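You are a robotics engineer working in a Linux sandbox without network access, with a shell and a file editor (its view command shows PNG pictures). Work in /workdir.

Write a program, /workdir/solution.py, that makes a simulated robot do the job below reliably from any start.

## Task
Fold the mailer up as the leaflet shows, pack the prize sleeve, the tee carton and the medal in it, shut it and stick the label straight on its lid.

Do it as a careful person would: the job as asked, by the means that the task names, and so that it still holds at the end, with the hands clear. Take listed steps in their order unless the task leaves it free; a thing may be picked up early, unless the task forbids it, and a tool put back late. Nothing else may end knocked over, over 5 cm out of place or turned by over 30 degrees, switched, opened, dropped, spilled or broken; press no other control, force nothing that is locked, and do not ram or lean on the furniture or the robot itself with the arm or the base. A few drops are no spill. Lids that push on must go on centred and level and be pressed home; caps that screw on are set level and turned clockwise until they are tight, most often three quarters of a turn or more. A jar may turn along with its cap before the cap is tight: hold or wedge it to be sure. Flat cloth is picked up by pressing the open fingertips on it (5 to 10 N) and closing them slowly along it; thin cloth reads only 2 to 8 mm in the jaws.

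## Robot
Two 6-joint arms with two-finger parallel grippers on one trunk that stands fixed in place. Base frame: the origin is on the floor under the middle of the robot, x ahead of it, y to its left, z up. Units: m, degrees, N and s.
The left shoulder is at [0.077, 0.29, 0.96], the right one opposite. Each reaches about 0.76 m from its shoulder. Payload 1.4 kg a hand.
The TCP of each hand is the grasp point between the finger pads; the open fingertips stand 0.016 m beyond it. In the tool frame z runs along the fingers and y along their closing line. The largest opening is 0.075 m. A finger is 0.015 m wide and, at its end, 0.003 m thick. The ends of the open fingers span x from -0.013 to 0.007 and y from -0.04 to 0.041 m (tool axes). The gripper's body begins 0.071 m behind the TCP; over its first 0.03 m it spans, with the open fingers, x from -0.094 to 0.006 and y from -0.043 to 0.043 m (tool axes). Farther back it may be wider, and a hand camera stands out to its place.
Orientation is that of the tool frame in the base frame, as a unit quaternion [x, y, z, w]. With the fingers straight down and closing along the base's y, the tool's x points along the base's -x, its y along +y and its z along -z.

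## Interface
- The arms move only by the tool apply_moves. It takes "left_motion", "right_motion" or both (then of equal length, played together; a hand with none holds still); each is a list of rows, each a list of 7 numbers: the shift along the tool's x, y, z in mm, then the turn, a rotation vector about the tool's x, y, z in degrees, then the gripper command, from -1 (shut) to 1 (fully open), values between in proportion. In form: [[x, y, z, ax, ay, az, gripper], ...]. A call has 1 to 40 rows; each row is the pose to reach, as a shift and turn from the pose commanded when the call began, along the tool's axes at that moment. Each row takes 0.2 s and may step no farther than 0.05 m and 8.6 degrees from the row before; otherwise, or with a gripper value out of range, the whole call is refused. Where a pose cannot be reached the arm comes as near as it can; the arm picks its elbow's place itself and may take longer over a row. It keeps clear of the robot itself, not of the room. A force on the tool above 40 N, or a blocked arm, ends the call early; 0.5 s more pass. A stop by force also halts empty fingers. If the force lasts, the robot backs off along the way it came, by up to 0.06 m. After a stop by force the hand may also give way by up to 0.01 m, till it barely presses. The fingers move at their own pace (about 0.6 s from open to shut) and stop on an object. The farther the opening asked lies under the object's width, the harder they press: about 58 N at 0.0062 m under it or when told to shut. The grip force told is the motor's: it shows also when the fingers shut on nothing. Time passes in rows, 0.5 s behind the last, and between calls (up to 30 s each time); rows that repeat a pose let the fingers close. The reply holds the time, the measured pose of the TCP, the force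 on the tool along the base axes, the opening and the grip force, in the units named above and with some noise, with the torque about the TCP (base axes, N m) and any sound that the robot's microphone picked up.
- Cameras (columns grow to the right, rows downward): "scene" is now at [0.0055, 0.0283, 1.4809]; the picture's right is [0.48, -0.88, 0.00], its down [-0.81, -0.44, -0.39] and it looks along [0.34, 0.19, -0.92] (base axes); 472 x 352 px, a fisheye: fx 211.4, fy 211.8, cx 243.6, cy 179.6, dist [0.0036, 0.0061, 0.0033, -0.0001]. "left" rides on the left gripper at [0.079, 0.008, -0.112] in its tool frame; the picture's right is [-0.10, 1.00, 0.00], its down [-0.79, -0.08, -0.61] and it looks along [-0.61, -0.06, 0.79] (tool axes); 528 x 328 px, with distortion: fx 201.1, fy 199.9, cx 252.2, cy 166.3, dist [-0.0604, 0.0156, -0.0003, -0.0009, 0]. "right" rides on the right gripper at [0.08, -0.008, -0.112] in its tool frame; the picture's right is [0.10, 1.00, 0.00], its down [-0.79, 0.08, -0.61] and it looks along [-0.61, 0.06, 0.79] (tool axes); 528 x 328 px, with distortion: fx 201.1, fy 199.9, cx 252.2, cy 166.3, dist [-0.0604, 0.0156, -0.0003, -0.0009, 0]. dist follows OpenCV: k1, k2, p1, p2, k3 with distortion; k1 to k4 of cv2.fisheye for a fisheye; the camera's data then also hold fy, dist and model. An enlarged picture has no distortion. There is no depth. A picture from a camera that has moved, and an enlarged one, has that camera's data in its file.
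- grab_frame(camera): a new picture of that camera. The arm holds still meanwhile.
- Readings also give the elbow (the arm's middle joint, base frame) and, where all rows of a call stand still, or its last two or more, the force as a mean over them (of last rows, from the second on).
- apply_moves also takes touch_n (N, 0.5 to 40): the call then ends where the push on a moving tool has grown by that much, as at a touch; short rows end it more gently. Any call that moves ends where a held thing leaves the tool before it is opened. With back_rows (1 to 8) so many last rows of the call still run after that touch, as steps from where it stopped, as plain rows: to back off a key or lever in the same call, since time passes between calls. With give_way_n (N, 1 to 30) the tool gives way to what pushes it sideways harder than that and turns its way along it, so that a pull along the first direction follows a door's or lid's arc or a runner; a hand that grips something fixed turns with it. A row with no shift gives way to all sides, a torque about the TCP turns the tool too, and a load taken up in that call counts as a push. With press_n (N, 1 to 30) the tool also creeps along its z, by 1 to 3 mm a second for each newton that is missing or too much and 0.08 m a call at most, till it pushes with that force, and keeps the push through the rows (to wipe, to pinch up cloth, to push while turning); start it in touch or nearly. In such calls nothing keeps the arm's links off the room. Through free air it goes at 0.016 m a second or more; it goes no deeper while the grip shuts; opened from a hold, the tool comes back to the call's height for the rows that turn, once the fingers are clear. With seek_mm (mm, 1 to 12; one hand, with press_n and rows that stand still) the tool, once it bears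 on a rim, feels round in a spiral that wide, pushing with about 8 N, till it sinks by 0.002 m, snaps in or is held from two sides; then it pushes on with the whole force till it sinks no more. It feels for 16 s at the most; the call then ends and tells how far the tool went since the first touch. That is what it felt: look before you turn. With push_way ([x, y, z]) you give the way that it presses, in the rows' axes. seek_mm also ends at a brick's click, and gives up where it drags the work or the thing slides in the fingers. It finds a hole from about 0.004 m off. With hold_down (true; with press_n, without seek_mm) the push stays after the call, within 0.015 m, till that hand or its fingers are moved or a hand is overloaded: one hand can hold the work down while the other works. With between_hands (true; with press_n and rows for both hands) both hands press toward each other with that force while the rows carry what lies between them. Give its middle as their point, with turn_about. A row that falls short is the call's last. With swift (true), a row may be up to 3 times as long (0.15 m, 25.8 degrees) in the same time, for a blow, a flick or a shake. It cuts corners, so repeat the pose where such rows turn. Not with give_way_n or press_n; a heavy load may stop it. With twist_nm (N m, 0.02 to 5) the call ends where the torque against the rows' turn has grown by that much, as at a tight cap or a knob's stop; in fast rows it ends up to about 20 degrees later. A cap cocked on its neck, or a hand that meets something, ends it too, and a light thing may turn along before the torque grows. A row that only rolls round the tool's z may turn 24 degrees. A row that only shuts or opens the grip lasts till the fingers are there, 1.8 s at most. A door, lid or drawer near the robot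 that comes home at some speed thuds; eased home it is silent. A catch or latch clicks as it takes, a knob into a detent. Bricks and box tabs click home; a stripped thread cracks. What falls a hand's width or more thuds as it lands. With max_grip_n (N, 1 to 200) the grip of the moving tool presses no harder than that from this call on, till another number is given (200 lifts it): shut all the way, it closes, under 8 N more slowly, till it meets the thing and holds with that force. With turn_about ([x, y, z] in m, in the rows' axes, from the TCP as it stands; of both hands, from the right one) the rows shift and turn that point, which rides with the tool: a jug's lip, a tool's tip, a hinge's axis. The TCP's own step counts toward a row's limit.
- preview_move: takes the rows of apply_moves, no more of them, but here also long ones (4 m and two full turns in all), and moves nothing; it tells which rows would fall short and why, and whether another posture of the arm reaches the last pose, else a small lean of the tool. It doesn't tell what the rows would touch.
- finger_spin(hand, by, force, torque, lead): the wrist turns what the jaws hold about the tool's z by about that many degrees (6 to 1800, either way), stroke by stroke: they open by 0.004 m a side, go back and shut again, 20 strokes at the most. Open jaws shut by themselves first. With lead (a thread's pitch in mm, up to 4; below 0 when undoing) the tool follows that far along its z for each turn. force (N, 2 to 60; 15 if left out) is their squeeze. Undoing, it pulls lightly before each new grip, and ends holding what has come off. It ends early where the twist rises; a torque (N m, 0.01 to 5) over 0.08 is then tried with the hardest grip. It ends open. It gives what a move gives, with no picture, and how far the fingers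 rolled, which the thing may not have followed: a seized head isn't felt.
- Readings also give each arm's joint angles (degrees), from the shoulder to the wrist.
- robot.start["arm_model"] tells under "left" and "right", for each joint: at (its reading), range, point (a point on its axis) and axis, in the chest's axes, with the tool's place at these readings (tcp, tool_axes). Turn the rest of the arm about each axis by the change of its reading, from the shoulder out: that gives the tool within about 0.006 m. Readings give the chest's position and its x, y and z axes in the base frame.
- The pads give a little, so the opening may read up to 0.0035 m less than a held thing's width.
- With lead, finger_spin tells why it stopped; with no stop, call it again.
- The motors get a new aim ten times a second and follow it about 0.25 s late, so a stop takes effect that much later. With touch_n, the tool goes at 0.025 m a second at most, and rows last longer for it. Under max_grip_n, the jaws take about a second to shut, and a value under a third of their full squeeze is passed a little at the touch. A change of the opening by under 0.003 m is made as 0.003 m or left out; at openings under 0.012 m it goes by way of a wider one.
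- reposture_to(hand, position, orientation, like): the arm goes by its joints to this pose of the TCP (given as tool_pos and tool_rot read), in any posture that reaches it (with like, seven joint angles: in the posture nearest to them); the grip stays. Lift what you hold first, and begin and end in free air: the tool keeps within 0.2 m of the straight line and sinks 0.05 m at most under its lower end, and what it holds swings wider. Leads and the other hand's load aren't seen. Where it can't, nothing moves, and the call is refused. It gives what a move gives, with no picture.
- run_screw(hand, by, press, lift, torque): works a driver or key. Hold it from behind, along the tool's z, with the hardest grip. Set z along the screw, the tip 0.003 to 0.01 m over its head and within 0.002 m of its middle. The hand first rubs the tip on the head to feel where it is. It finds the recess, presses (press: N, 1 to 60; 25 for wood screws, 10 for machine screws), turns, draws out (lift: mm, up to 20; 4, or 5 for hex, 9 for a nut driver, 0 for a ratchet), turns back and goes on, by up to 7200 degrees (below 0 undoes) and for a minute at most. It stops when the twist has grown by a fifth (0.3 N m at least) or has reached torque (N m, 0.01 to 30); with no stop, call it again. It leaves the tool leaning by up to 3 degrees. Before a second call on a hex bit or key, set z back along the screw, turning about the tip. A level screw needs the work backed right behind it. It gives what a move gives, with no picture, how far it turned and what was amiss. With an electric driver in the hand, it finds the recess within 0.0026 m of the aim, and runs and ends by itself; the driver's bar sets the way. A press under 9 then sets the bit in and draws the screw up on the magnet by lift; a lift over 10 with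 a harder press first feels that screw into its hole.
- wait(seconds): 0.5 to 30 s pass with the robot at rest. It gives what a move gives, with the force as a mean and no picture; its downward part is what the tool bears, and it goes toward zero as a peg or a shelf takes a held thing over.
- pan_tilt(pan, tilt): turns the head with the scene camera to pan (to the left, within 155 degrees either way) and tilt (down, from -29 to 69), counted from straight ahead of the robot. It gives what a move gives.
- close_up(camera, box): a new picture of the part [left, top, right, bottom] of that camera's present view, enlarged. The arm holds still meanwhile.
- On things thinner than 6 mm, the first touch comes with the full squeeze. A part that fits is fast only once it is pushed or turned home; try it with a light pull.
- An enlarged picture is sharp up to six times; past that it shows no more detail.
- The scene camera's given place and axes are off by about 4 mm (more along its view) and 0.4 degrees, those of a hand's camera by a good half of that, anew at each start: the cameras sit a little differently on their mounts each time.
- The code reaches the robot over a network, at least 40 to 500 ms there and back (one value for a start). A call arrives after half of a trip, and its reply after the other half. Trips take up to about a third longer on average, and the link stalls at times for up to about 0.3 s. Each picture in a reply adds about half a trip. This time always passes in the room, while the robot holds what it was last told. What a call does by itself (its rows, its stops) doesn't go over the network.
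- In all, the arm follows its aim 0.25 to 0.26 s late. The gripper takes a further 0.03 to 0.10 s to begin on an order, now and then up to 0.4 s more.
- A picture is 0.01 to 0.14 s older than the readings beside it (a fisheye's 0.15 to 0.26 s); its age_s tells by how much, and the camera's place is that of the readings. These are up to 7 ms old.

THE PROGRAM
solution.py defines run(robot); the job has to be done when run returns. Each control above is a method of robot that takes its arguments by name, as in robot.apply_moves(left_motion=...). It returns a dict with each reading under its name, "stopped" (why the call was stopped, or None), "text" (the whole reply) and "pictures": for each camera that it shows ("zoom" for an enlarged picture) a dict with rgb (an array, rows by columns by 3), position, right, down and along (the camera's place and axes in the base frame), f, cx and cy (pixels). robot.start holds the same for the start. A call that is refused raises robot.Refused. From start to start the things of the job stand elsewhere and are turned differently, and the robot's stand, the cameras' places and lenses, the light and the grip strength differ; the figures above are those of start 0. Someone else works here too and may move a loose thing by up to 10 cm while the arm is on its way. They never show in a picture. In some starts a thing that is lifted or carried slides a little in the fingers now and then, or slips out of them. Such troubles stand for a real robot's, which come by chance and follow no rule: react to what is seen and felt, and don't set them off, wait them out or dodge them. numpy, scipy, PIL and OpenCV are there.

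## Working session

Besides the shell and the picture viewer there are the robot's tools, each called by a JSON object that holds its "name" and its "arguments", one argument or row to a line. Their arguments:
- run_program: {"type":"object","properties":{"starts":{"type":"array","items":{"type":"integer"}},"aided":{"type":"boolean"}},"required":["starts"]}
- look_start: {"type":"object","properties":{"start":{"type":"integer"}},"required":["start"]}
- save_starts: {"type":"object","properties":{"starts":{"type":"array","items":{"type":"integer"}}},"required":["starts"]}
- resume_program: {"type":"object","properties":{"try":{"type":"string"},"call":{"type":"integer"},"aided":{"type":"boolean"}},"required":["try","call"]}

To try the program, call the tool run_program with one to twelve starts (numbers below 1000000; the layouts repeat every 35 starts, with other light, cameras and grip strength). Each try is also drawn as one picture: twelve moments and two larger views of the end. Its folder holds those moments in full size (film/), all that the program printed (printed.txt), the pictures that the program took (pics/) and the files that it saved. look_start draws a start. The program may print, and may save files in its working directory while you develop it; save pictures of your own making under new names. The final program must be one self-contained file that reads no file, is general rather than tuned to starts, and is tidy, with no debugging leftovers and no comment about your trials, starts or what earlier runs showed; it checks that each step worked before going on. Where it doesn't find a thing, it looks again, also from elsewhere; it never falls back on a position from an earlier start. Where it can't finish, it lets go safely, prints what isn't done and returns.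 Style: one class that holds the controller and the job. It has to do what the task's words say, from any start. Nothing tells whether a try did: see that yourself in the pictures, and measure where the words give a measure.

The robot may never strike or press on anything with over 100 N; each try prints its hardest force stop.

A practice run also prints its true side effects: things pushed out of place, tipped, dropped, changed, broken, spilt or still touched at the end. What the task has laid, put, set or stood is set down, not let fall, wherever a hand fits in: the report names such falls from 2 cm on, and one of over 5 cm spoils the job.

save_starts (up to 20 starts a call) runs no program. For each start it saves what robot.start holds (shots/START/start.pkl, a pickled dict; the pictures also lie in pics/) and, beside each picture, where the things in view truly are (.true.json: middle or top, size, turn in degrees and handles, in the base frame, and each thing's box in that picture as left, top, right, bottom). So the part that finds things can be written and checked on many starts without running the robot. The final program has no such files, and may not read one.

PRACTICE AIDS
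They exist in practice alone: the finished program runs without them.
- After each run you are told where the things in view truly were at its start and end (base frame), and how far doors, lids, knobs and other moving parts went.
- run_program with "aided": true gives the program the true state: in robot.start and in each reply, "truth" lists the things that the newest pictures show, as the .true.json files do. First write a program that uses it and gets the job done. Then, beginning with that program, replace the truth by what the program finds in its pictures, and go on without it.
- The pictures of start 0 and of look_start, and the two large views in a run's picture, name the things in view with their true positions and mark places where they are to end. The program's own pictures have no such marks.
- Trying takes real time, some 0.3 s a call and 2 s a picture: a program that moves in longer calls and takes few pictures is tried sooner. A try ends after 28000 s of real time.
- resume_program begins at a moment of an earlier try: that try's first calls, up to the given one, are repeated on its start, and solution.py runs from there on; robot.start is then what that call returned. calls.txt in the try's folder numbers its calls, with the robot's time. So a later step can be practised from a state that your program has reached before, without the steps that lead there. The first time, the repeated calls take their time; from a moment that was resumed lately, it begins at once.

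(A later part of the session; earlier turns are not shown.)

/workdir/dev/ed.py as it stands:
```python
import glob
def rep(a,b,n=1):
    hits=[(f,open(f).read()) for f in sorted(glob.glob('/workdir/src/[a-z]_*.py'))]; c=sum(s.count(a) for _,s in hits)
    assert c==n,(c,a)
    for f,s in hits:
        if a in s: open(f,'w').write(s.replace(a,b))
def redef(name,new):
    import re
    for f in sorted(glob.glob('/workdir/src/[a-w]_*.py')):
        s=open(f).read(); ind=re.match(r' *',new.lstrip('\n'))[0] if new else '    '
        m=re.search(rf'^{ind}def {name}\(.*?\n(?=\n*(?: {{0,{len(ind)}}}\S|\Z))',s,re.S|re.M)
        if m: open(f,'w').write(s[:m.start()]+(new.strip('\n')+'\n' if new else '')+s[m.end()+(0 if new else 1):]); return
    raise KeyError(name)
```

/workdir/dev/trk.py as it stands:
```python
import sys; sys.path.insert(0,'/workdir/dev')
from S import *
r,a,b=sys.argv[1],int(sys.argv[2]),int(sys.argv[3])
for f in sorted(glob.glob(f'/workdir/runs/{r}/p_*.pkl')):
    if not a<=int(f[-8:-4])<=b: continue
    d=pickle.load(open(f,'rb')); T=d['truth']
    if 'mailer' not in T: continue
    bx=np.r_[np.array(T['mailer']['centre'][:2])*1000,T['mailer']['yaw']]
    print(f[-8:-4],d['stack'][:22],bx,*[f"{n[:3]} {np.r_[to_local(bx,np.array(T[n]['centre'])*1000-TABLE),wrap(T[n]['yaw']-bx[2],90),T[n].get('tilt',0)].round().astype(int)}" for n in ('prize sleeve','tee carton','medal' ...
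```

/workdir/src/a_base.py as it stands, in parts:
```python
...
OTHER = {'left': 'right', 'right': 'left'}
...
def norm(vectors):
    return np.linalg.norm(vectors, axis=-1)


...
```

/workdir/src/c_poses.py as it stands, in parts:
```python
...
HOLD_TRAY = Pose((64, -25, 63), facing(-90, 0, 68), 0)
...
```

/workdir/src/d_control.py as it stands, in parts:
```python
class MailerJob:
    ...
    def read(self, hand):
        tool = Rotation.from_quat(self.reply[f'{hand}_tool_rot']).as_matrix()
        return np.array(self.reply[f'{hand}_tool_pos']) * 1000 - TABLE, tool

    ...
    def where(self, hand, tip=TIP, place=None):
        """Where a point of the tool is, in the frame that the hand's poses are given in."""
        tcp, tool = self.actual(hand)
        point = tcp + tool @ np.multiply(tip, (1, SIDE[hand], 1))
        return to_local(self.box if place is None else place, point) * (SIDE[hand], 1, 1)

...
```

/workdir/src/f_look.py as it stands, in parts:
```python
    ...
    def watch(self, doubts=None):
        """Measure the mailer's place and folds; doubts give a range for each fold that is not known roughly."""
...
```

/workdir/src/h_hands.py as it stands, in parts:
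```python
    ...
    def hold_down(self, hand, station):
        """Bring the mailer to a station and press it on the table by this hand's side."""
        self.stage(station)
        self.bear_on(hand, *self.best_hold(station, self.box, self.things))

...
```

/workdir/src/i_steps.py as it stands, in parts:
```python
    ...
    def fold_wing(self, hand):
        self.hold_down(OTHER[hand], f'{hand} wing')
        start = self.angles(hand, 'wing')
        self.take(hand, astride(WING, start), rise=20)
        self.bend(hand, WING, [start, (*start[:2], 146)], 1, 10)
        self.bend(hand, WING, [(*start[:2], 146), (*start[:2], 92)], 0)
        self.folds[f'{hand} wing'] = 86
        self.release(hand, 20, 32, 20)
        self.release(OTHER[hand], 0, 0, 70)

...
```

```bash
cd /workdir && grep -E "^(48[0-9]|50[0-9]|52[0-7]) " runs/109_start166/moves.txt | cut -c1-220; python3 dev/trk.py 109_start166 478 530; echo; grep -h "fold_wing>hold_down>bear_on>move" runs/10[89]_*/moves.txt | cut -c1-150
```

```text
481 fold_wing>hold_down>bear_on>approach>travel r tip [ 63.9 -22.1 140. ] lag [2.9 0.1 7. ] w 0.0 F [ 1. -2. -0.]
482 fold_wing>hold_down>bear_on>approach>travel>move r tip [ 62.4 -25.9 130.5] lag [-0.8  1.5 -2.6] w 0.0 F [-0. -0.  1.]
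484 fold_wing>hold_down>bear_on>move r tip [ 63.7 -17.4  55.5] lag [ 7.2  0.5 -7.3] w 0.0 F [ 2.  2. 12.]
485 fold_wing>take>approach>travel l tip [125.9  60.3 159.6] lag [0.2 0.9 4.1] w 36.5 F [-2. -0. -1.] r tip [ 63.6 -17.5  55.6] lag [ 7.1  0.6 -7.3] w 0.0 F [ 3.  1. 12.]
487 let_go>release>draw_off l tip [147.3  62.8 236.6] lag [-1.2  1.2  2.5] w 56.5 F [-3. -0. -2.] r tip [ 63.6 -17.5  55.6] lag [ 7.1  0.6 -7.3] w 0.0 F [ 3. -0. 11.]
488 let_go>release>park>travel l tip [ 456.5 -167.   220.5] lag [0.  1.  0.5] w 74.5 F [1. 1. 0.] r tip [ 63.6 -17.5  55.6] lag [ 7.1  0.6 -7.3] w 0.0 F [ 3.  2. 12.]
489 let_go>release>draw_off r tip [ 89.7 -20.1 117.2] lag [-1.6  3.3 -1. ] w 20.0 F [-0.  0. -0.]
501 fold_wing>hold_down>bear_on>approach>travel r tip [ 60.1 -27.9 130.2] lag [-2.8  3.9 -2.9] w 0.0 F [ 2. -0. -0.]
503 fold_wing>hold_down>bear_on>move r tip [ 63.6 -18.3  55.4] lag [ 6.3  0.6 -7.4] w 0.0 F [ 1.  0. 11.]
504 fold_wing>take>approach>travel l tip [128.5  59.8 157.4] lag [-0.4  3.5  1.9] w 36.0 F [-2.  0.  0.] r tip [ 63.7 -18.2  55.3] lag [ 6.4  0.5 -7.4] w 0.0 F [ 1.  0. 11.]
506 let_go>release>draw_off l tip [150.6  60.6 233.5] lag [-3.1  1.8  1.6] w 56.0 F [-1.  0. -2.] r tip [ 63.7 -18.3  55.3] lag [ 6.3  0.5 -7.4] w 0.0 F [ 2.  0. 12.]
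507 let_go>release>park>travel l tip [ 448.8 -163.1  221.6] lag [-2.  -1.3  1.6] w 75.0 F [ 0. -0. -0.] r tip [ 63.7 -18.3  55.3] lag [ 6.3  0.5 -7.4] w 0.0 F [ 2.  1. 13.]
508 let_go>release>draw_off r tip [ 89.1 -22.  116.9] lag [-2.8  3.9 -1.3] w 20.0 F [ 0.  0. -1.]
509 let_go>release>park>travel r tip [ 447.  -170.8  214.8] lag [-0.1  2.9 -5.2] w 75.0 F [ 0.  0. -0.]
521 fold_wing>hold_down>bear_on>approach>travel r tip [ 64.2 -28.  136.4] lag [-2.9 -0.2  3.5] w 0.0 F [ 2. -2. -0.]
523 fold_wing>hold_down>bear_on>move r tip [ 68.2 -25.5  56. ] lag [-0.7 -4.  -6.5] w 0.0 F [-1.  2. 10.]
524 fold_wing>take>approach>travel l tip [125.9  60.3 159. ] lag [0.4 0.9 3.5] w 36.0 F [-1.  0.  0.] r tip [ 68.1 -25.7  56.2] lag [-0.9 -3.9 -6.3] w 0.0 F [-1.  1. 10.]
526 fold_wing>take>move l tip [106.6  53.4 113.6] lag [-2.4  1.9  2.5] w 36.0 F [ 0. -0.  0.] r tip [ 68.1 -25.7  56.2] lag [-0.9 -3.9 -6.3] w 0.0 F [ 0.  0. 11.]
527 fold_wing>take>clamp>move l tip [106.7  52.2 112.3] lag [-3.5  2.1  1.1] w 2.0 F [-0.  1.  3.] r tip [ 68.1 -25.6  56.2] lag [-0.8 -3.9 -6.3] w 0.0 F [ 1.  1. 10.]
0480 fold_wing>hold_down>st [400.  -5. -89.] pri [-35   3  24  -3   0] tee [27  8 12  1  0] med [20  0 30  1  0]
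0483 fold_wing>hold_down>be [400.  -5. -89.] pri [-35   3  24  -3   0] tee [27  8 12  1  0] med [20  0 30  1  0]
0486 fold_wing>take>approac [398.   0. -85.] pri [-35   2  24  -2   0] tee [28  8 12  1  0] med [21 -1 30  1  0]
0491 watch>view [393.   0. -82.] pri [-36   3  24  -1   0] tee [28  9 12  1  0] med [20  1 30  1  0]
0492 fold_wing>hold_down>st [393.   0. -82.] pri [-36   3  24  -1   0] tee [28  9 12  1  0] med [20  1 30  1  0]
0494 fold_wing>hold_down>st [393.   0. -82.] pri [-36   3  24  -1   0] tee [28  9 12  1  0] med [20  1 30  1  0]
0500 fold_wing>hold_down>st [390.  -1. -90.] pri [-36   3  24  -2   0] tee [28  9 12  1  0] med [21  2 30  1  0]
0502 fold_wing>hold_down>be [390.  -1. -90.] pri [-36   3  24  -2   0] tee [28  9 12  1  0] med [21  2 30  1  0]
0505 fold_wing>take>approac [388.   4. -85.] pri [-35   3  24  -1   0] tee [29 10 12  0  0] med [22  2 30  0  0]
0511 watch>view [386.   5. -83.] pri [-35   3  24  -1   0] tee [29  8 12  0  0] med [22  2 30 -1  0]
0512 fold_wing>hold_down>st [386.   5. -83.] pri [-35   3  24  -1   0] tee [29  8 12  0  0] med [22  2 30 -1  0]
0514 fold_wing>hold_down>st [386.   5. -83.] pri [-35   3  24  -1   0] tee [29  8 12  0  0] med [22  2 30 -1  0]
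0520 fold_wing>hold_down>st [388.   3. -90.] pri [-35   3  24  -1   0] tee [29 10 12  0  0] med [23  3 30  0  0]
0522 fold_wing>hold_down>be [388.   3. -90.] pri [-35   3  24  -1   0] tee [29 10 12  0  0] med [23  3 30  0  0]
0525 fold_wing>take>approac [389.   8. -87.] pri [-35   3  24  -1   0] tee [29  8 12  0  0] med [24  2 30  0  0]

424 fold_wing>hold_down>bear_on>move r tip [ 65.9 -26.3  53.4] lag [-1.4 -1.6 -9.1] w 0.0 F [-0.  0. 12.]
448 fold_wing>hold_down>bear_on>move l tip [ 65.4 -28.   55.3] lag [-3.2  0.9 -7.3] w 0.0 F [-1. -1. 11.]
434 fold_wing>hold_down>bear_on>move r tip [ 64.3 -26.9  54.7] lag [-1.9 -0.4 -8. ] w 0.0 F [-1.  0. 12.]
459 fold_wing>hold_down>bear_on>move l tip [ 65.  -21.3  57.4] lag [ 3.3  1.6 -5.2] w 0.0 F [ 1. -1. 12.]
444 fold_wing>hold_down>bear_on>move r tip [ 65.5 -16.1  57.2] lag [ 8.4 -1.4 -5.4] w 0.0 F [ 3. -2. 11.]
460 fold_wing>hold_down>bear_on>move l tip [ 68.6 -24.6  55.5] lag [ 0.2  4.4 -6.9] w 0.0 F [-0. -1. 11.]
432 fold_wing>hold_down>bear_on>move r tip [ 64.4 -24.9  56.2] lag [-0.  -0.3 -6.4] w 0.0 F [ 0. -0. 13.]
448 fold_wing>hold_down>bear_on>move l tip [ 67.5 -20.2  56.5] lag [ 4.3  3.4 -5.9] w 0.0 F [-0. -1. 11.]
438 fold_wing>hold_down>bear_on>move r tip [ 64.6 -26.3  55. ] lag [-1.2 -0.8 -7.4] w 0.0 F [-3. -1. 12.]
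462 fold_wing>hold_down>bear_on>move l tip [ 65.4 -27.2  55.9] lag [-2.5  0.8 -6.8] w 0.0 F [ 1. -1. 11.]
427 fold_wing>hold_down>bear_on>move r tip [ 64.7 -23.7  60.1] lag [ 1.2 -0.7 -2.6] w 0.0 F [-3. -0. 14.]
451 fold_wing>hold_down>bear_on>move l tip [ 64.9 -26.6  54.8] lag [-1.7  0.5 -7.6] w 0.0 F [ 0. -0. 10.]
547 fold_wing>hold_down>bear_on>move r tip [ 66.4 -21.7  58.2] lag [ 2.9 -2.3 -4.3] w 0.0 F [-1. -0. 12.]
572 fold_wing>hold_down>bear_on>move l tip [ 63.4 -26.8  55.9] lag [-1.8 -0.7 -6.8] w 0.0 F [ 2. -0. 12.]
446 fold_wing>hold_down>bear_on>move r tip [ 65.3 -25.1  56.2] lag [-0.4 -1.2 -6.3] w 0.0 F [ 0.  0. 10.]
470 fold_wing>hold_down>bear_on>move l tip [ 67.4 -25.1  56.8] lag [-0.5  3.2 -5.9] w 0.0 F [-1. -1. 12.]
468 fold_wing>hold_down>bear_on>move r tip [ 63.9 -28.5  58.2] lag [-3.5  0.1 -4.7] w 0.0 F [-2.  1. 14.]
484 fold_wing>hold_down>bear_on>move l tip [ 64.4 -29.7  54.5] lag [-4.8  0.  -8.1] w 0.0 F [-0.  0. 11.]
437 fold_wing>hold_down>bear_on>move r tip [ 63.8 -25.4  55.4] lag [-0.6  0.4 -7.2] w 0.0 F [-1.  2. 10.]
461 fold_wing>hold_down>bear_on>move l tip [ 62.7 -23.8  57. ] lag [ 1.4 -1.2 -5.7] w 0.0 F [-1. -1. 11.]
484 fold_wing>hold_down>bear_on>move r tip [ 63.7 -17.4  55.5] lag [ 7.2  0.5 -7.3] w 0.0 F [ 2.  2. 12.]
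503 fold_wing>hold_down>bear_on>move r tip [ 63.6 -18.3  55.4] lag [ 6.3  0.6 -7.4] w 0.0 F [ 1.  0. 11.]
523 fold_wing>hold_down>bear_on>move r tip [ 68.2 -25.5  56. ] lag [-0.7 -4.  -6.5] w 0.0 F [-1.  2. 10.]
539 fold_wing>hold_down>bear_on>move l tip [ 67.3 -29.9  56.6] lag [-5.1  2.8 -6. ] w 0.0 F [-2.  1. 12.]
449 fold_wing>hold_down>bear_on>move r tip [ 65.5 -26.4  56.7] lag [-1.4 -1.3 -6. ] w 0.0 F [-2.  0. 12.]
465 fold_wing>hold_down>bear_on>move l tip [ 64.2 -24.2  56.2] lag [ 0.7  0.  -6.5] w 0.0 F [-1. -1. 12.]
435 fold_wing>hold_down>bear_on>move r tip [ 65.2 -25.8  57.1] lag [-1.2 -0.9 -5.6] w 0.0 F [-1. -1. 13.]
459 fold_wing>hold_down>bear_on>move l tip [ 64.4 -29.4  54.5] lag [-4.4  0.2 -8. ] w 0.0 F [-1.  0. 12.]
437 fold_wing>hold_down>bear_on>move r tip [ 63.9 -26.4  54.5] lag [-1.6  0.2 -8. ] w 0.0 F [ 3. -0. 10.]
461 fold_wing>hold_down>bear_on>move l tip [ 64.6 -26.5  57.2] lag [-1.6  0.1 -5.5] w 0.0 F [ 0.  0. 12.]
474 fold_wing>hold_down>bear_on>move r tip [ 64.4 -25.8  56.9] lag [-0.9 -0.3 -5.7] w 0.0 F [-1.  1. 11.]
490 fold_wing>hold_down>bear_on>move l tip [ 65.  -26.3  56.7] lag [-1.4  0.8 -5.9] w 0.0 F [ 2. -0. 10.]
```

```bash
cd /workdir && cat > /tmp/e.py <<'EOF'
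exec(open('/workdir/dev/ed.py').read())
rep("""        self.hold_down(OTHER[hand], f'{hand} wing')
""","""        self.hold_down(OTHER[hand], f'{hand} wing')
        self.watch()  # the holding hand may drag the light box a little
        if norm(self.where(OTHER[hand]) - HOLD_TRAY.at) > 25:
            raise RuntimeError('the mailer was moved')
""")
EOF
python3 /tmp/e.py; dev/mk tries=8
```

```text
(no output)
```

{"name": "run_program", "arguments": {
  "starts": [170,171,172,173,174,143,157,166],
  "aided": true
}}

```text
start 170: the program ran to its end; ended at 1327 s after 529 calls; force stops 0; side effects: none; picture: runs/110_start170/film.png
truly, at the start (base frame, m): mailer middle [0.269, 0.039, 0.741], turned -91.0 degrees; prize sleeve middle [0.471, 0.275, 0.761], turned 7.0 degrees; mailer inside top [0.273, 0.039, 0.743], turned -91.0 degrees; tee carton middle [0.308, 0.345, 0.749], turned 149.0 degrees; medal middle [0.26, -0.24, 0.749], turned -134.0 degrees; label middle [0.516, -0.263, 0.804], turned -101.0 degrees; mailer right back ear middle [0.344, -0.063, 0.741], turned to 0.0 degrees (shut 90.0, open 0.0); mailer left back ear middle [0.346, 0.139, 0.741], turned to 0.0 degrees (shut 90.0, open 0.0); mailer right outer wall middle [0.268, -0.073, 0.741], turned to -0.0 degrees (shut 90.0, open 0.0); mailer right wall top middle [0.267, -0.105, 0.741], turned to -0.0 degrees (shut 90.0, open 0.0); mailer left lid wing middle [0.423, 0.13, 0.741], turned to 0.0 degrees (shut 90.0, open 0.0); mailer right inner wall middle [0.267, -0.136, 0.741], turned to -0.0 degrees (shut 90.0, open 0.0); mailer left outer wall middle [0.27, 0.151, 0.741], turned to -0.0 degrees (shut 90.0, open 0.0); mailer left wall top middle [0.27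, 0.183, 0.741], turned to -0.0 degrees (shut 90.0, open 0.0); mailer right lid wing middle [0.421, -0.055, 0.741], turned to 0.0 degrees (shut 90.0, open 0.0); mailer left inner wall middle [0.271, 0.214, 0.741], turned to -0.0 degrees (shut 90.0, open 0.0)
truly, at the end (base frame, m): mailer middle [0.426, 0.028, 0.741], turned -88.0 degrees; label middle [0.436, 0.006, 0.798], turned -88.0 degrees; label block middle [0.543, -0.268, 0.772], turned -101.0 degrees; mailer left wall top middle [0.423, 0.109, 0.798], turned to 94.7 degrees (shut 90.0, open 0.0); mailer left front ear middle [0.395, 0.107, 0.769], turned to 89.4 degrees (shut 90.0, open 0.0); mailer left outer wall middle [0.423, 0.112, 0.77], turned to 89.5 degrees (shut 90.0, open 0.0)
truly, parts that move: mailer right back ear turns from 90 (shut) to 0 (open) degrees: 0 at the start, -1.4 to 133.4 on the way, 89.4 at the end; mailer left back ear turns from 90 (shut) to 0 (open) degrees: 0 at the start, -2.1 to 137 on the way, 89.4 at the end; mailer right outer wall turns from 90 (shut) to 0 (open) degrees: -0 at the start, -3.5 to 90.5 on the way, 89.5 at the end; mailer right wall top turns from 90 (shut) to 0 (open) degrees: -0 at the start, -0.2 to 99 on the way, 93.9 at the end; mailer left lid wing turns from 90 (shut) to 0 (open) degrees: 0 at the start, -11.7 to 144.5 on the way, 88.9 at the end; mailer right inner wall turns from 90 (shut) to 0 (open) degrees: -0 at the start, -0.4 to 110.3 on the way, 85.4 at the end; mailer left outer wall turns from 90 (shut) to 0 (open) degrees: -0 at the start, -4.7 to 90.4 on the way, 89.5 at the end; mailer left wall top turns from 90 (shut) to 0 (open) degrees: -0 at the start, -0 to 98.2 on the way, 94.7 at the end
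The mailer is folded, packed, shut and labelled.

start 171: the program ran to its end; ended at 1244 s after 510 calls; force stops 0; side effects: none; picture: runs/110_start171/film.png
truly, at the start (base frame, m): mailer middle [0.349, -0.109, 0.741], turned -91.0 degrees; prize sleeve middle [0.277, 0.179, 0.761], turned -85.0 degrees; mailer inside top [0.353, -0.109, 0.743], turned -91.0 degrees; tee carton middle [0.428, 0.141, 0.749], turned -21.0 degrees; medal middle [0.337, -0.367, 0.749], turned 175.0 degrees; label middle [0.46, -0.349, 0.804], turned -119.0 degrees; mailer left front ear middle [0.274, -0.006, 0.741], turned to -0.0 degrees (shut 90.0, open 0.0); mailer right wall top middle [0.347, -0.252, 0.741], turned to -0.0 degrees (shut 90.0, open 0.0); mailer right inner wall middle [0.347, -0.283, 0.741], turned to -0.0 degrees (shut 90.0, open 0.0); mailer right front ear middle [0.272, -0.209, 0.741], turned to -0.0 degrees (shut 90.0, open 0.0); mailer right outer wall middle [0.348, -0.221, 0.741], turned to -0.0 degrees (shut 90.0, open 0.0); mailer left wall top middle [0.351, 0.035, 0.741], turned to -0.0 degrees (shut 90.0, open 0.0); mailer left inner wall middle [0.351, 0.066, 0.741], turned to -0.0 degrees (shut 90.0, open 0.0); mailer left outer wall middle [0.35, 0.003, 0.741], turned to -0.0 degrees (shut 90.0, open 0.0); mailer right back ear middle [0.424, -0.211, 0.741], turned to 0.0 degrees (shut 90.0, open 0.0); mailer front wall middle [0.272, -0.108, 0.741], turned to 0.0 degrees (shut 90.0, open 0.0)
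truly, at the end (base frame, m): mailer middle [0.397, 0.013, 0.741], turned -88.0 degrees; label middle [0.406, -0.003, 0.798], turned -88.0 degrees; label block middle [0.485, -0.362, 0.772], turned -119.0 degrees; mailer left wall top middle [0.395, 0.093, 0.798], turned to 94.7 degrees (shut 90.0, open 0.0); mailer left front ear middle [0.366, 0.092, 0.769], turned to 89.4 degrees (shut 90.0, open 0.0); mailer left outer wall middle [0.394, 0.096, 0.77], turned to 89.5 degrees (shut 90.0, open 0.0); mailer left inner wall middle [0.395, 0.089, 0.77], turned to 84.5 degrees (shut 90.0, open 0.0); mailer left lid wing middle [0.396, 0.085, 0.776], turned to 88.9 degrees (shut 90.0, open 0.0)
truly, parts that move: mailer left front ear turns from 90 (shut) to 0 (open) degrees: -0 at the start, -26.2 to 144.9 on the way, 89.4 at the end; mailer right wall top turns from 90 (shut) to 0 (open) degrees: -0 at the start, -0.2 to 99.3 on the way, 94.7 at the end; mailer right inner wall turns from 90 (shut) to 0 (open) degrees: -0 at the start, -0.2 to 110.2 on the way, 84.5 at the end; mailer right front ear turns from 90 (shut) to 0 (open) degrees: -0 at the start, -26.2 to 144.7 on the way, 89.4 at the end; mailer right outer wall turns from 90 (shut) to 0 (open) degrees: -0 at the start, -1.6 to 90.4 on the way, 89.5 at the end; mailer left wall top turns from 90 (shut) to 0 (open) degrees: -0 at the start, -0 to 98.5 on the way, 94.7 at the end; mailer left inner wall turns from 90 (shut) to 0 (open) degrees: -0 at the start, -0 to 107 on the way, 84.5 at the end; mailer left outer wall turns from 90 (shut) to 0 (open) degrees: -0 at the start, -1.4 to 90.4 on the way, 89.5 at the end
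The mailer is folded, packed, shut and labelled.

start 172: the program ran to its end; ended at 1398 s after 535 calls; force stops 0; side effects: none; picture: runs/110_start172/film.png
truly, at the start (base frame, m): mailer middle [0.452, 0.106, 0.741], turned -113.0 degrees; prize sleeve middle [0.486, 0.449, 0.761], turned 21.0 degrees; mailer inside top [0.456, 0.104, 0.743], turned -113.0 degrees; tee carton middle [0.409, 0.311, 0.749], turned -16.0 degrees; medal middle [0.468, -0.217, 0.749], turned 93.0 degrees; label middle [0.566, -0.184, 0.804], turned -78.0 degrees; mailer left front ear middle [0.421, 0.228, 0.741], turned to -0.0 degrees (shut 90.0, open 0.0); mailer front wall middle [0.381, 0.136, 0.741], turned to 0.0 degrees (shut 90.0, open 0.0); mailer left outer wall middle [0.496, 0.209, 0.741], turned to -0.0 degrees (shut 90.0, open 0.0); mailer left wall top middle [0.508, 0.238, 0.741], turned to -0.0 degrees (shut 90.0, open 0.0); mailer right front ear middle [0.343, 0.042, 0.741], turned to -0.0 degrees (shut 90.0, open 0.0); mailer left inner wall middle [0.52, 0.267, 0.741], turned to -0.0 degrees (shut 90.0, open 0.0); mailer right outer wall middle [0.409, 0.002, 0.741], turned to -0.0 degrees (shut 90.0, open 0.0); mailer left back ear middle [0.561, 0.17, 0.741], turned to 0.0 degrees (shut 90.0, open 0.0); mailer back wall middle [0.524, 0.076, 0.741], turned to -0.0 degrees (shut 90.0, open 0.0); mailer right wall top middle [0.397, -0.027, 0.741], turned to -0.0 degrees (shut 90.0, open 0.0)
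truly, at the end (base frame, m): mailer middle [0.419, -0.033, 0.741], turned -95.0 degrees; label middle [0.424, -0.05, 0.798], turned -95.0 degrees; mailer right wall top middle [0.412, -0.113, 0.798], turned to 94.7 degrees (shut 90.0, open 0.0); mailer right front ear middle [0.384, -0.11, 0.769], turned to 89.4 degrees (shut 90.0, open 0.0); mailer right outer wall middle [0.412, -0.116, 0.77], turned to 89.5 degrees (shut 90.0, open 0.0); mailer right inner wall middle [0.412, -0.109, 0.77], turned to 84.5 degrees (shut 90.0, open 0.0); mailer right lid wing middle [0.414, -0.105, 0.776], turned to 88.9 degrees (shut 90.0, open 0.0)
truly, parts that move: mailer left front ear turns from 90 (shut) to 0 (open) degrees: -0 at the start, -21.9 to 144.9 on the way, 89.4 at the end; mailer front wall turns from 90 (shut) to 0 (open) degrees: 0 at the start, 0 to 146 on the way, 89.1 at the end; mailer left outer wall turns from 90 (shut) to 0 (open) degrees: -0 at the start, -2.2 to 90.4 on the way, 89.5 at the end; mailer left wall top turns from 90 (shut) to 0 (open) degrees: -0 at the start, -0 to 101 on the way, 94.7 at the end; mailer right front ear turns from 90 (shut) to 0 (open) degrees: -0 at the start, -21.9 to 144.7 on the way, 89.4 at the end; mailer left inner wall turns from 90 (shut) to 0 (open) degrees: -0 at the start, -0.1 to 108.6 on the way, 84.5 at the end; mailer right outer wall turns from 90 (shut) to 0 (open) degrees: -0 at the start, -0.2 to 90.4 on the way, 89.5 at the end; mailer left back ear turns from 90 (shut) to 0 (open) degrees: 0 at the start, -2.7 to 137.4 on the way, 89.4 at the end
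The mailer is folded, packed, shut and labelled.

start 173: the program ran to its end; ended at 1238 s after 539 calls; force stops 0; side effects: none; picture: runs/110_start173/film.png
truly, at the start (base frame, m): mailer middle [0.386, 0.065, 0.741], turned -110.0 degrees; prize sleeve middle [0.59, 0.218, 0.761], turned -58.0 degrees; mailer inside top [0.39, 0.063, 0.743], turned -110.0 degrees; tee carton middle [0.336, 0.38, 0.749], turned -19.0 degrees; medal middle [0.33, -0.277, 0.749], turned -27.0 degrees; label middle [0.413, -0.256, 0.804], turned -67.0 degrees; mailer left front ear middle [0.349, 0.186, 0.741], turned to -0.0 degrees (shut 90.0, open 0.0); mailer left outer wall middle [0.424, 0.17, 0.741], turned to -0.0 degrees (shut 90.0, open 0.0); mailer left wall top middle [0.435, 0.2, 0.741], turned to -0.0 degrees (shut 90.0, open 0.0); mailer left inner wall middle [0.446, 0.229, 0.741], turned to -0.0 degrees (shut 90.0, open 0.0); mailer front wall middle [0.313, 0.091, 0.741], turned to 0.0 degrees (shut 90.0, open 0.0); mailer left back ear middle [0.492, 0.134, 0.741], turned to 0.0 degrees (shut 90.0, open 0.0); mailer right inner wall middle [0.326, -0.1, 0.741], turned to -0.0 degrees (shut 90.0, open 0.0); mailer right front ear middle [0.28, -0.004, 0.741], turned to -0.0 degrees (shut 90.0, open 0.0); mailer right wall top middle [0.337, -0.071, 0.741], turned to -0.0 degrees (shut 90.0, open 0.0); mailer right outer wall middle [0.348, -0.041, 0.741], turned to -0.0 degrees (shut 90.0, open 0.0)
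truly, at the end (base frame, m): mailer middle [0.408, 0.043, 0.741], turned -80.0 degrees; label middle [0.419, 0.019, 0.798], turned -82.0 degrees; label block middle [0.438, -0.245, 0.772], turned -67.0 degrees; mailer left wall top middle [0.394, 0.122, 0.798], turned to 94.7 degrees (shut 90.0, open 0.0); mailer left front ear middle [0.366, 0.117, 0.769], turned to 89.4 degrees (shut 90.0, open 0.0); mailer left outer wall middle [0.394, 0.125, 0.77], turned to 89.5 degrees (shut 90.0, open 0.0); mailer left inner wall middle [0.395, 0.118, 0.77], turned to 84.5 degrees (shut 90.0, open 0.0); mailer left lid wing middle [0.397, 0.114, 0.776], turned to 88.9 degrees (shut 90.0, open 0.0)
truly, parts that move: mailer left front ear turns from 90 (shut) to 0 (open) degrees: -0 at the start, -25.3 to 144.7 on the way, 89.4 at the end; mailer left outer wall turns from 90 (shut) to 0 (open) degrees: -0 at the start, -2.1 to 90.4 on the way, 89.5 at the end; mailer left wall top turns from 90 (shut) to 0 (open) degrees: -0 at the start, -0 to 98.8 on the way, 94.7 at the end; mailer left inner wall turns from 90 (shut) to 0 (open) degrees: -0 at the start, -1.2 to 108.5 on the way, 84.5 at the end; mailer front wall turns from 90 (shut) to 0 (open) degrees: 0 at the start, 0 to 147.2 on the way, 89.1 at the end; mailer left back ear turns from 90 (shut) to 0 (open) degrees: 0 at the start, -2 to 137.9 on the way, 89.4 at the end; mailer right inner wall turns from 90 (shut) to 0 (open) degrees: -0 at the start, -0 to 110.3 on the way, 84.5 at the end; mailer right front ear turns from 90 (shut) to 0 (open) degrees: -0 at the start, -25.3 to 145.1 on the way, 89.4 at the end
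The mailer is folded, packed, shut and labelled.

start 174: the program ran to its end; ended at 1256 s after 539 calls; force stops 0; side effects: none; picture: runs/110_start174/film.png
truly, at the start (base frame, m): mailer middle [0.456, 0.008, 0.741], turned -56.0 degrees; prize sleeve middle [0.383, 0.268, 0.761], turned 103.0 degrees; mailer inside top [0.459, 0.01, 0.743], turned -56.0 degrees; tee carton middle [0.547, 0.297, 0.749], turned -50.0 degrees; medal middle [0.4, -0.306, 0.749], turned 105.0 degrees; label middle [0.566, -0.238, 0.804], turned -69.0 degrees; mailer front wall middle [0.392, -0.036, 0.741], turned to 0.0 degrees (shut 90.0, open 0.0); mailer right front ear middle [0.451, -0.119, 0.741], turned to -0.0 degrees (shut 90.0, open 0.0); mailer left front ear middle [0.336, 0.048, 0.741], turned to -0.0 degrees (shut 90.0, open 0.0); mailer right outer wall middle [0.519, -0.085, 0.741], turned to -0.0 degrees (shut 90.0, open 0.0); mailer right wall top middle [0.537, -0.111, 0.741], turned to -0.0 degrees (shut 90.0, open 0.0); mailer left outer wall middle [0.393, 0.1, 0.741], turned to -0.0 degrees (shut 90.0, open 0.0); mailer right inner wall middle [0.555, -0.137, 0.741], turned to -0.0 degrees (shut 90.0, open 0.0); mailer left wall top middle [0.375, 0.126, 0.741], turned to -0.0 degrees (shut 90.0, open 0.0); mailer back wall middle [0.52, 0.052, 0.741], turned to -0.0 degrees (shut 90.0, open 0.0); mailer left inner wall middle [0.357, 0.152, 0.741], turned to -0.0 degrees (shut 90.0, open 0.0)
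truly, at the end (base frame, m): mailer middle [0.418, -0.028, 0.741], turned -98.0 degrees; label middle [0.421, -0.048, 0.798], turned -98.0 degrees; mailer right wall top middle [0.407, -0.107, 0.798], turned to 94.7 degrees (shut 90.0, open 0.0); mailer right front ear middle [0.379, -0.103, 0.769], turned to 89.4 degrees (shut 90.0, open 0.0); mailer right outer wall middle [0.406, -0.11, 0.77], turned to 89.5 degrees (shut 90.0, open 0.0); mailer right inner wall middle [0.407, -0.103, 0.77], turned to 84.5 degrees (shut 90.0, open 0.0); mailer right lid wing middle [0.409, -0.1, 0.776], turned to 88.9 degrees (shut 90.0, open 0.0)
truly, parts that move: mailer front wall turns from 90 (shut) to 0 (open) degrees: 0 at the start, 0 to 146.8 on the way, 89.1 at the end; mailer right front ear turns from 90 (shut) to 0 (open) degrees: -0 at the start, -24.1 to 144.5 on the way, 89.4 at the end; mailer left front ear turns from 90 (shut) to 0 (open) degrees: -0 at the start, -24.1 to 145.5 on the way, 89.4 at the end; mailer right outer wall turns from 90 (shut) to 0 (open) degrees: -0 at the start, -0.7 to 90.4 on the way, 89.5 at the end; mailer right wall top turns from 90 (shut) to 0 (open) degrees: -0 at the start, -0.4 to 98.2 on the way, 94.7 at the end; mailer left outer wall turns from 90 (shut) to 0 (open) degrees: -0 at the start, -0.2 to 90.4 on the way, 89.5 at the end; mailer right inner wall turns from 90 (shut) to 0 (open) degrees: -0 at the start, -0 to 105 on the way, 84.5 at the end; mailer left wall top turns from 90 (shut) to 0 (open) degrees: -0 at the start, -0.1 to 94.7 on the way, 94.6 at the end
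The mailer is folded, packed, shut and labelled.

start 143: the program ran to its end; ended at 1408 s after 557 calls; force stops 0; side effects: none; picture: runs/110_start143/film.png
truly, at the start (base frame, m): mailer middle [0.353, -0.045, 0.741], turned -68.0 degrees; prize sleeve middle [0.523, 0.247, 0.761], turned -86.0 degrees; mailer inside top [0.357, -0.043, 0.743], turned -68.0 degrees; tee carton middle [0.343, 0.263, 0.749], turned 36.0 degrees; medal middle [0.25, -0.315, 0.749], turned -64.0 degrees; label middle [0.401, -0.306, 0.804], turned -83.0 degrees; mailer left wall top middle [0.299, 0.088, 0.741], turned to -0.0 degrees (shut 90.0, open 0.0); mailer left outer wall middle [0.311, 0.059, 0.741], turned to -0.0 degrees (shut 90.0, open 0.0); mailer right front ear middle [0.321, -0.167, 0.741], turned to -0.0 degrees (shut 90.0, open 0.0); mailer left inner wall middle [0.287, 0.117, 0.741], turned to -0.0 degrees (shut 90.0, open 0.0); mailer right wall top middle [0.407, -0.178, 0.741], turned to -0.0 degrees (shut 90.0, open 0.0); mailer left back ear middle [0.385, 0.078, 0.741], turned to 0.0 degrees (shut 90.0, open 0.0); mailer right outer wall middle [0.395, -0.148, 0.741], turned to -0.0 degrees (shut 90.0, open 0.0); mailer right inner wall middle [0.419, -0.207, 0.741], turned to -0.0 degrees (shut 90.0, open 0.0); label block middle [0.429, -0.303, 0.772], turned -83.0 degrees; mailer left front ear middle [0.244, 0.02, 0.741], turned to -0.0 degrees (shut 90.0, open 0.0)
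truly, at the end (base frame, m): mailer middle [0.389, 0.034, 0.741], turned -82.0 degrees; label middle [0.403, 0.016, 0.799], turned -82.0 degrees; label block middle [0.43, -0.303, 0.772], turned -83.0 degrees; mailer left wall top middle [0.378, 0.114, 0.798], turned to 94.7 degrees (shut 90.0, open 0.0); mailer left front ear middle [0.35, 0.11, 0.769], turned to 89.4 degrees (shut 90.0, open 0.0); mailer left outer wall middle [0.378, 0.117, 0.77], turned to 89.5 degrees (shut 90.0, open 0.0); mailer left inner wall middle [0.378, 0.11, 0.77], turned to 84.5 degrees (shut 90.0, open 0.0); mailer left lid wing middle [0.38, 0.106, 0.776], turned to 88.9 degrees (shut 90.0, open 0.0)
truly, parts that move: mailer left wall top turns from 90 (shut) to 0 (open) degrees: -0 at the start, -0 to 98.7 on the way, 94.7 at the end; mailer left outer wall turns from 90 (shut) to 0 (open) degrees: -0 at the start, -2.4 to 90.4 on the way, 89.5 at the end; mailer right front ear turns from 90 (shut) to 0 (open) degrees: -0 at the start, -23.9 to 144.8 on the way, 89.4 at the end; mailer left inner wall turns from 90 (shut) to 0 (open) degrees: -0 at the start, -0 to 109.5 on the way, 84.5 at the end; mailer right wall top turns from 90 (shut) to 0 (open) degrees: -0 at the start, -0.4 to 98.3 on the way, 93.2 at the end; mailer left back ear turns from 90 (shut) to 0 (open) degrees: 0 at the start, -1.9 to 136 on the way, 89.4 at the end; mailer right outer wall turns from 90 (shut) to 0 (open) degrees: -0 at the start, -2.6 to 90.4 on the way, 89.5 at the end; mailer right inner wall turns from 90 (shut) to 0 (open) degrees: -0 at the start, -0.1 to 111 on the way, 86.1 at the end
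The mailer is folded, packed, shut and labelled.

start 157: the program ran to its end; ended at 1761 s after 653 calls; force stops 0; side effects: none; picture: runs/110_start157/film.png
truly, at the start (base frame, m): mailer middle [0.467, 0.063, 0.741], turned 16.0 degrees; prize sleeve middle [0.584, 0.356, 0.761], turned 58.0 degrees; mailer inside top [0.466, 0.067, 0.743], turned 16.0 degrees; tee carton middle [0.414, 0.441, 0.749], turned -123.0 degrees; medal middle [0.408, -0.268, 0.749], turned 116.0 degrees; label middle [0.508, -0.14, 0.804], turned -90.0 degrees; mailer left lid wing middle [0.335, 0.184, 0.741], turned to 0.0 degrees (shut 90.0, open 0.0); mailer left back ear middle [0.349, 0.107, 0.741], turned to 0.0 degrees (shut 90.0, open 0.0); mailer lid middle [0.424, 0.21, 0.741], turned to -0.0 degrees (shut 90.0, open 0.0); mailer left wall top middle [0.329, 0.022, 0.741], turned to -0.0 degrees (shut 90.0, open 0.0); mailer left inner wall middle [0.299, 0.014, 0.741], turned to -0.0 degrees (shut 90.0, open 0.0); mailer left outer wall middle [0.36, 0.031, 0.741], turned to -0.0 degrees (shut 90.0, open 0.0); mailer tuck flap middle [0.404, 0.279, 0.741], turned to -0.0 degrees (shut 90.0, open 0.0); mailer back wall middle [0.445, 0.137, 0.741], turned to -0.0 degrees (shut 90.0, open 0.0); mailer left front ear middle [0.391, -0.039, 0.741], turned to -0.0 degrees (shut 90.0, open 0.0); mailer right lid wing middle [0.513, 0.236, 0.741], turned to 0.0 degrees (shut 90.0, open 0.0)
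truly, at the end (base frame, m): mailer middle [0.474, 0.086, 0.741], turned -60.0 degrees; prize sleeve middle [0.457, 0.119, 0.764], turned 30.0 degrees; mailer inside top [0.478, 0.089, 0.743], turned -60.0 degrees; medal middle [0.479, 0.066, 0.77], turned -151.0 degrees; label middle [0.508, -0.14, 0.804], turned -90.0 degrees; mailer left wall top middle [0.434, 0.156, 0.798], turned to 94.8 degrees (shut 90.0, open 0.0); mailer left lid wing middle [0.435, 0.148, 0.808], turned to 88.0 degrees (shut 90.0, open 0.0); mailer left outer wall middle [0.432, 0.158, 0.77], turned to 89.5 degrees (shut 90.0, open 0.0); mailer left front ear middle [0.41, 0.142, 0.768], turned to 89.4 degrees (shut 90.0, open 0.0); mailer left inner wall middle [0.436, 0.152, 0.77], turned to 84.5 degrees (shut 90.0, open 0.0); mailer tuck flap middle [0.427, 0.059, 0.846], turned to 47.1 degrees (shut 90.0, open 0.0)
truly, parts that move: mailer left lid wing turns from 90 (shut) to 0 (open) degrees: 0 at the start, -1.5 to 146 on the way, 88 at the end; mailer left back ear turns from 90 (shut) to 0 (open) degrees: 0 at the start, -7.7 to 138.7 on the way, 89.4 at the end; mailer lid turns from 90 (shut) to 0 (open) degrees: -0 at the start, -2.1 to 87.5 on the way, 54.3 at the end; mailer left wall top turns from 90 (shut) to 0 (open) degrees: -0 at the start, -0 to 105.1 on the way, 94.8 at the end; mailer left inner wall turns from 90 (shut) to 0 (open) degrees: -0 at the start, -1.6 to 109.9 on the way, 84.5 at the end; mailer left outer wall turns from 90 (shut) to 0 (open) degrees: -0 at the start, -0.9 to 90.4 on the way, 89.5 at the end; mailer tuck flap turns from 90 (shut) to 0 (open) degrees: -0 at the start, -10.7 to 91.3 on the way, 47.1 at the end; mailer back wall turns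 from 90 (shut) to 0 (open) degrees: -0 at the start, -0 to 139.3 on the way, 91.3 at the end
retry 569 shutting the lid : the lid stands ajar
retry 590 shutting the lid : the lid stands ajar
retry 611 shutting the lid : the lid stands ajar
retry 632 shutting the lid : the lid stands ajar
retry 653 shutting the lid : the lid stands ajar
Gave up shutting the lid: the lid stands ajar. Not done: shutting the lid, laying the label on, pressing the label down.

start 166: the program ran to its end; ended at 1346 s after 577 calls; force stops 0; side effects: none; picture: runs/110_start166/film.png
truly, at the start (base frame, m): mailer middle [0.493, 0.099, 0.741], turned 55.0 degrees; prize sleeve middle [0.476, 0.328, 0.761], turned -128.0 degrees; mailer inside top [0.489, 0.102, 0.743], turned 55.0 degrees; tee carton middle [0.322, 0.353, 0.749], turned -156.0 degrees; medal middle [0.46, -0.233, 0.749], turned 72.0 degrees; label middle [0.595, -0.072, 0.804], turned -79.0 degrees; mailer lid middle [0.367, 0.188, 0.741], turned to -0.0 degrees (shut 90.0, open 0.0); mailer tuck flap middle [0.309, 0.23, 0.741], turned to -0.0 degrees (shut 90.0, open 0.0); mailer left inner wall middle [0.391, -0.043, 0.741], turned to -0.0 degrees (shut 90.0, open 0.0); mailer left lid wing middle [0.314, 0.113, 0.741], turned to 0.0 degrees (shut 90.0, open 0.0); mailer right lid wing middle [0.421, 0.264, 0.741], turned to 0.0 degrees (shut 90.0, open 0.0); mailer back wall middle [0.429, 0.144, 0.741], turned to -0.0 degrees (shut 90.0, open 0.0); mailer left wall top middle [0.409, -0.018, 0.741], turned to -0.0 degrees (shut 90.0, open 0.0); mailer left back ear middle [0.372, 0.061, 0.741], turned to 0.0 degrees (shut 90.0, open 0.0); mailer left outer wall middle [0.428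, 0.008, 0.741], turned to -0.0 degrees (shut 90.0, open 0.0); mailer right back ear middle [0.489, 0.226, 0.741], turned to 0.0 degrees (shut 90.0, open 0.0)
truly, at the end (base frame, m): mailer middle [0.396, 0.006, 0.741], turned -91.0 degrees; label middle [0.4, -0.013, 0.798], turned -90.0 degrees; mailer left wall top middle [0.397, 0.086, 0.798], turned to 94.7 degrees (shut 90.0, open 0.0); mailer left front ear middle [0.369, 0.086, 0.769], turned to 89.4 degrees (shut 90.0, open 0.0); mailer left outer wall middle [0.397, 0.089, 0.77], turned to 89.5 degrees (shut 90.0, open 0.0)
truly, parts that move: mailer lid turns from 90 (shut) to 0 (open) degrees: -0 at the start, -12 to 91.5 on the way, 91.5 at the end; mailer tuck flap turns from 90 (shut) to 0 (open) degrees: -0 at the start, -9.4 to 135.7 on the way, 88.1 at the end; mailer left inner wall turns from 90 (shut) to 0 (open) degrees: -0 at the start, -1.5 to 105.6 on the way, 84.5 at the end; mailer left lid wing turns from 90 (shut) to 0 (open) degrees: 0 at the start, -12.8 to 145.7 on the way, 88.9 at the end; mailer right lid wing turns from 90 (shut) to 0 (open) degrees: 0 at the start, -0.9 to 145.1 on the way, 88.9 at the end; mailer back wall turns from 90 (shut) to 0 (open) degrees: -0 at the start, -0 to 137.8 on the way, 91.3 at the end; mailer left wall top turns from 90 (shut) to 0 (open) degrees: -0 at the start, -0 to 106 on the way, 94.7 at the end; mailer left back ear turns from 90 (shut) to 0 (open) degrees: 0 at the start, -3 to 139 on the way, 89.4 at the end
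retry 81 folding the front wall : the right hand holds 0.0 mm instead of 49 mm
The mailer is folded, packed, shut and labelled.
```

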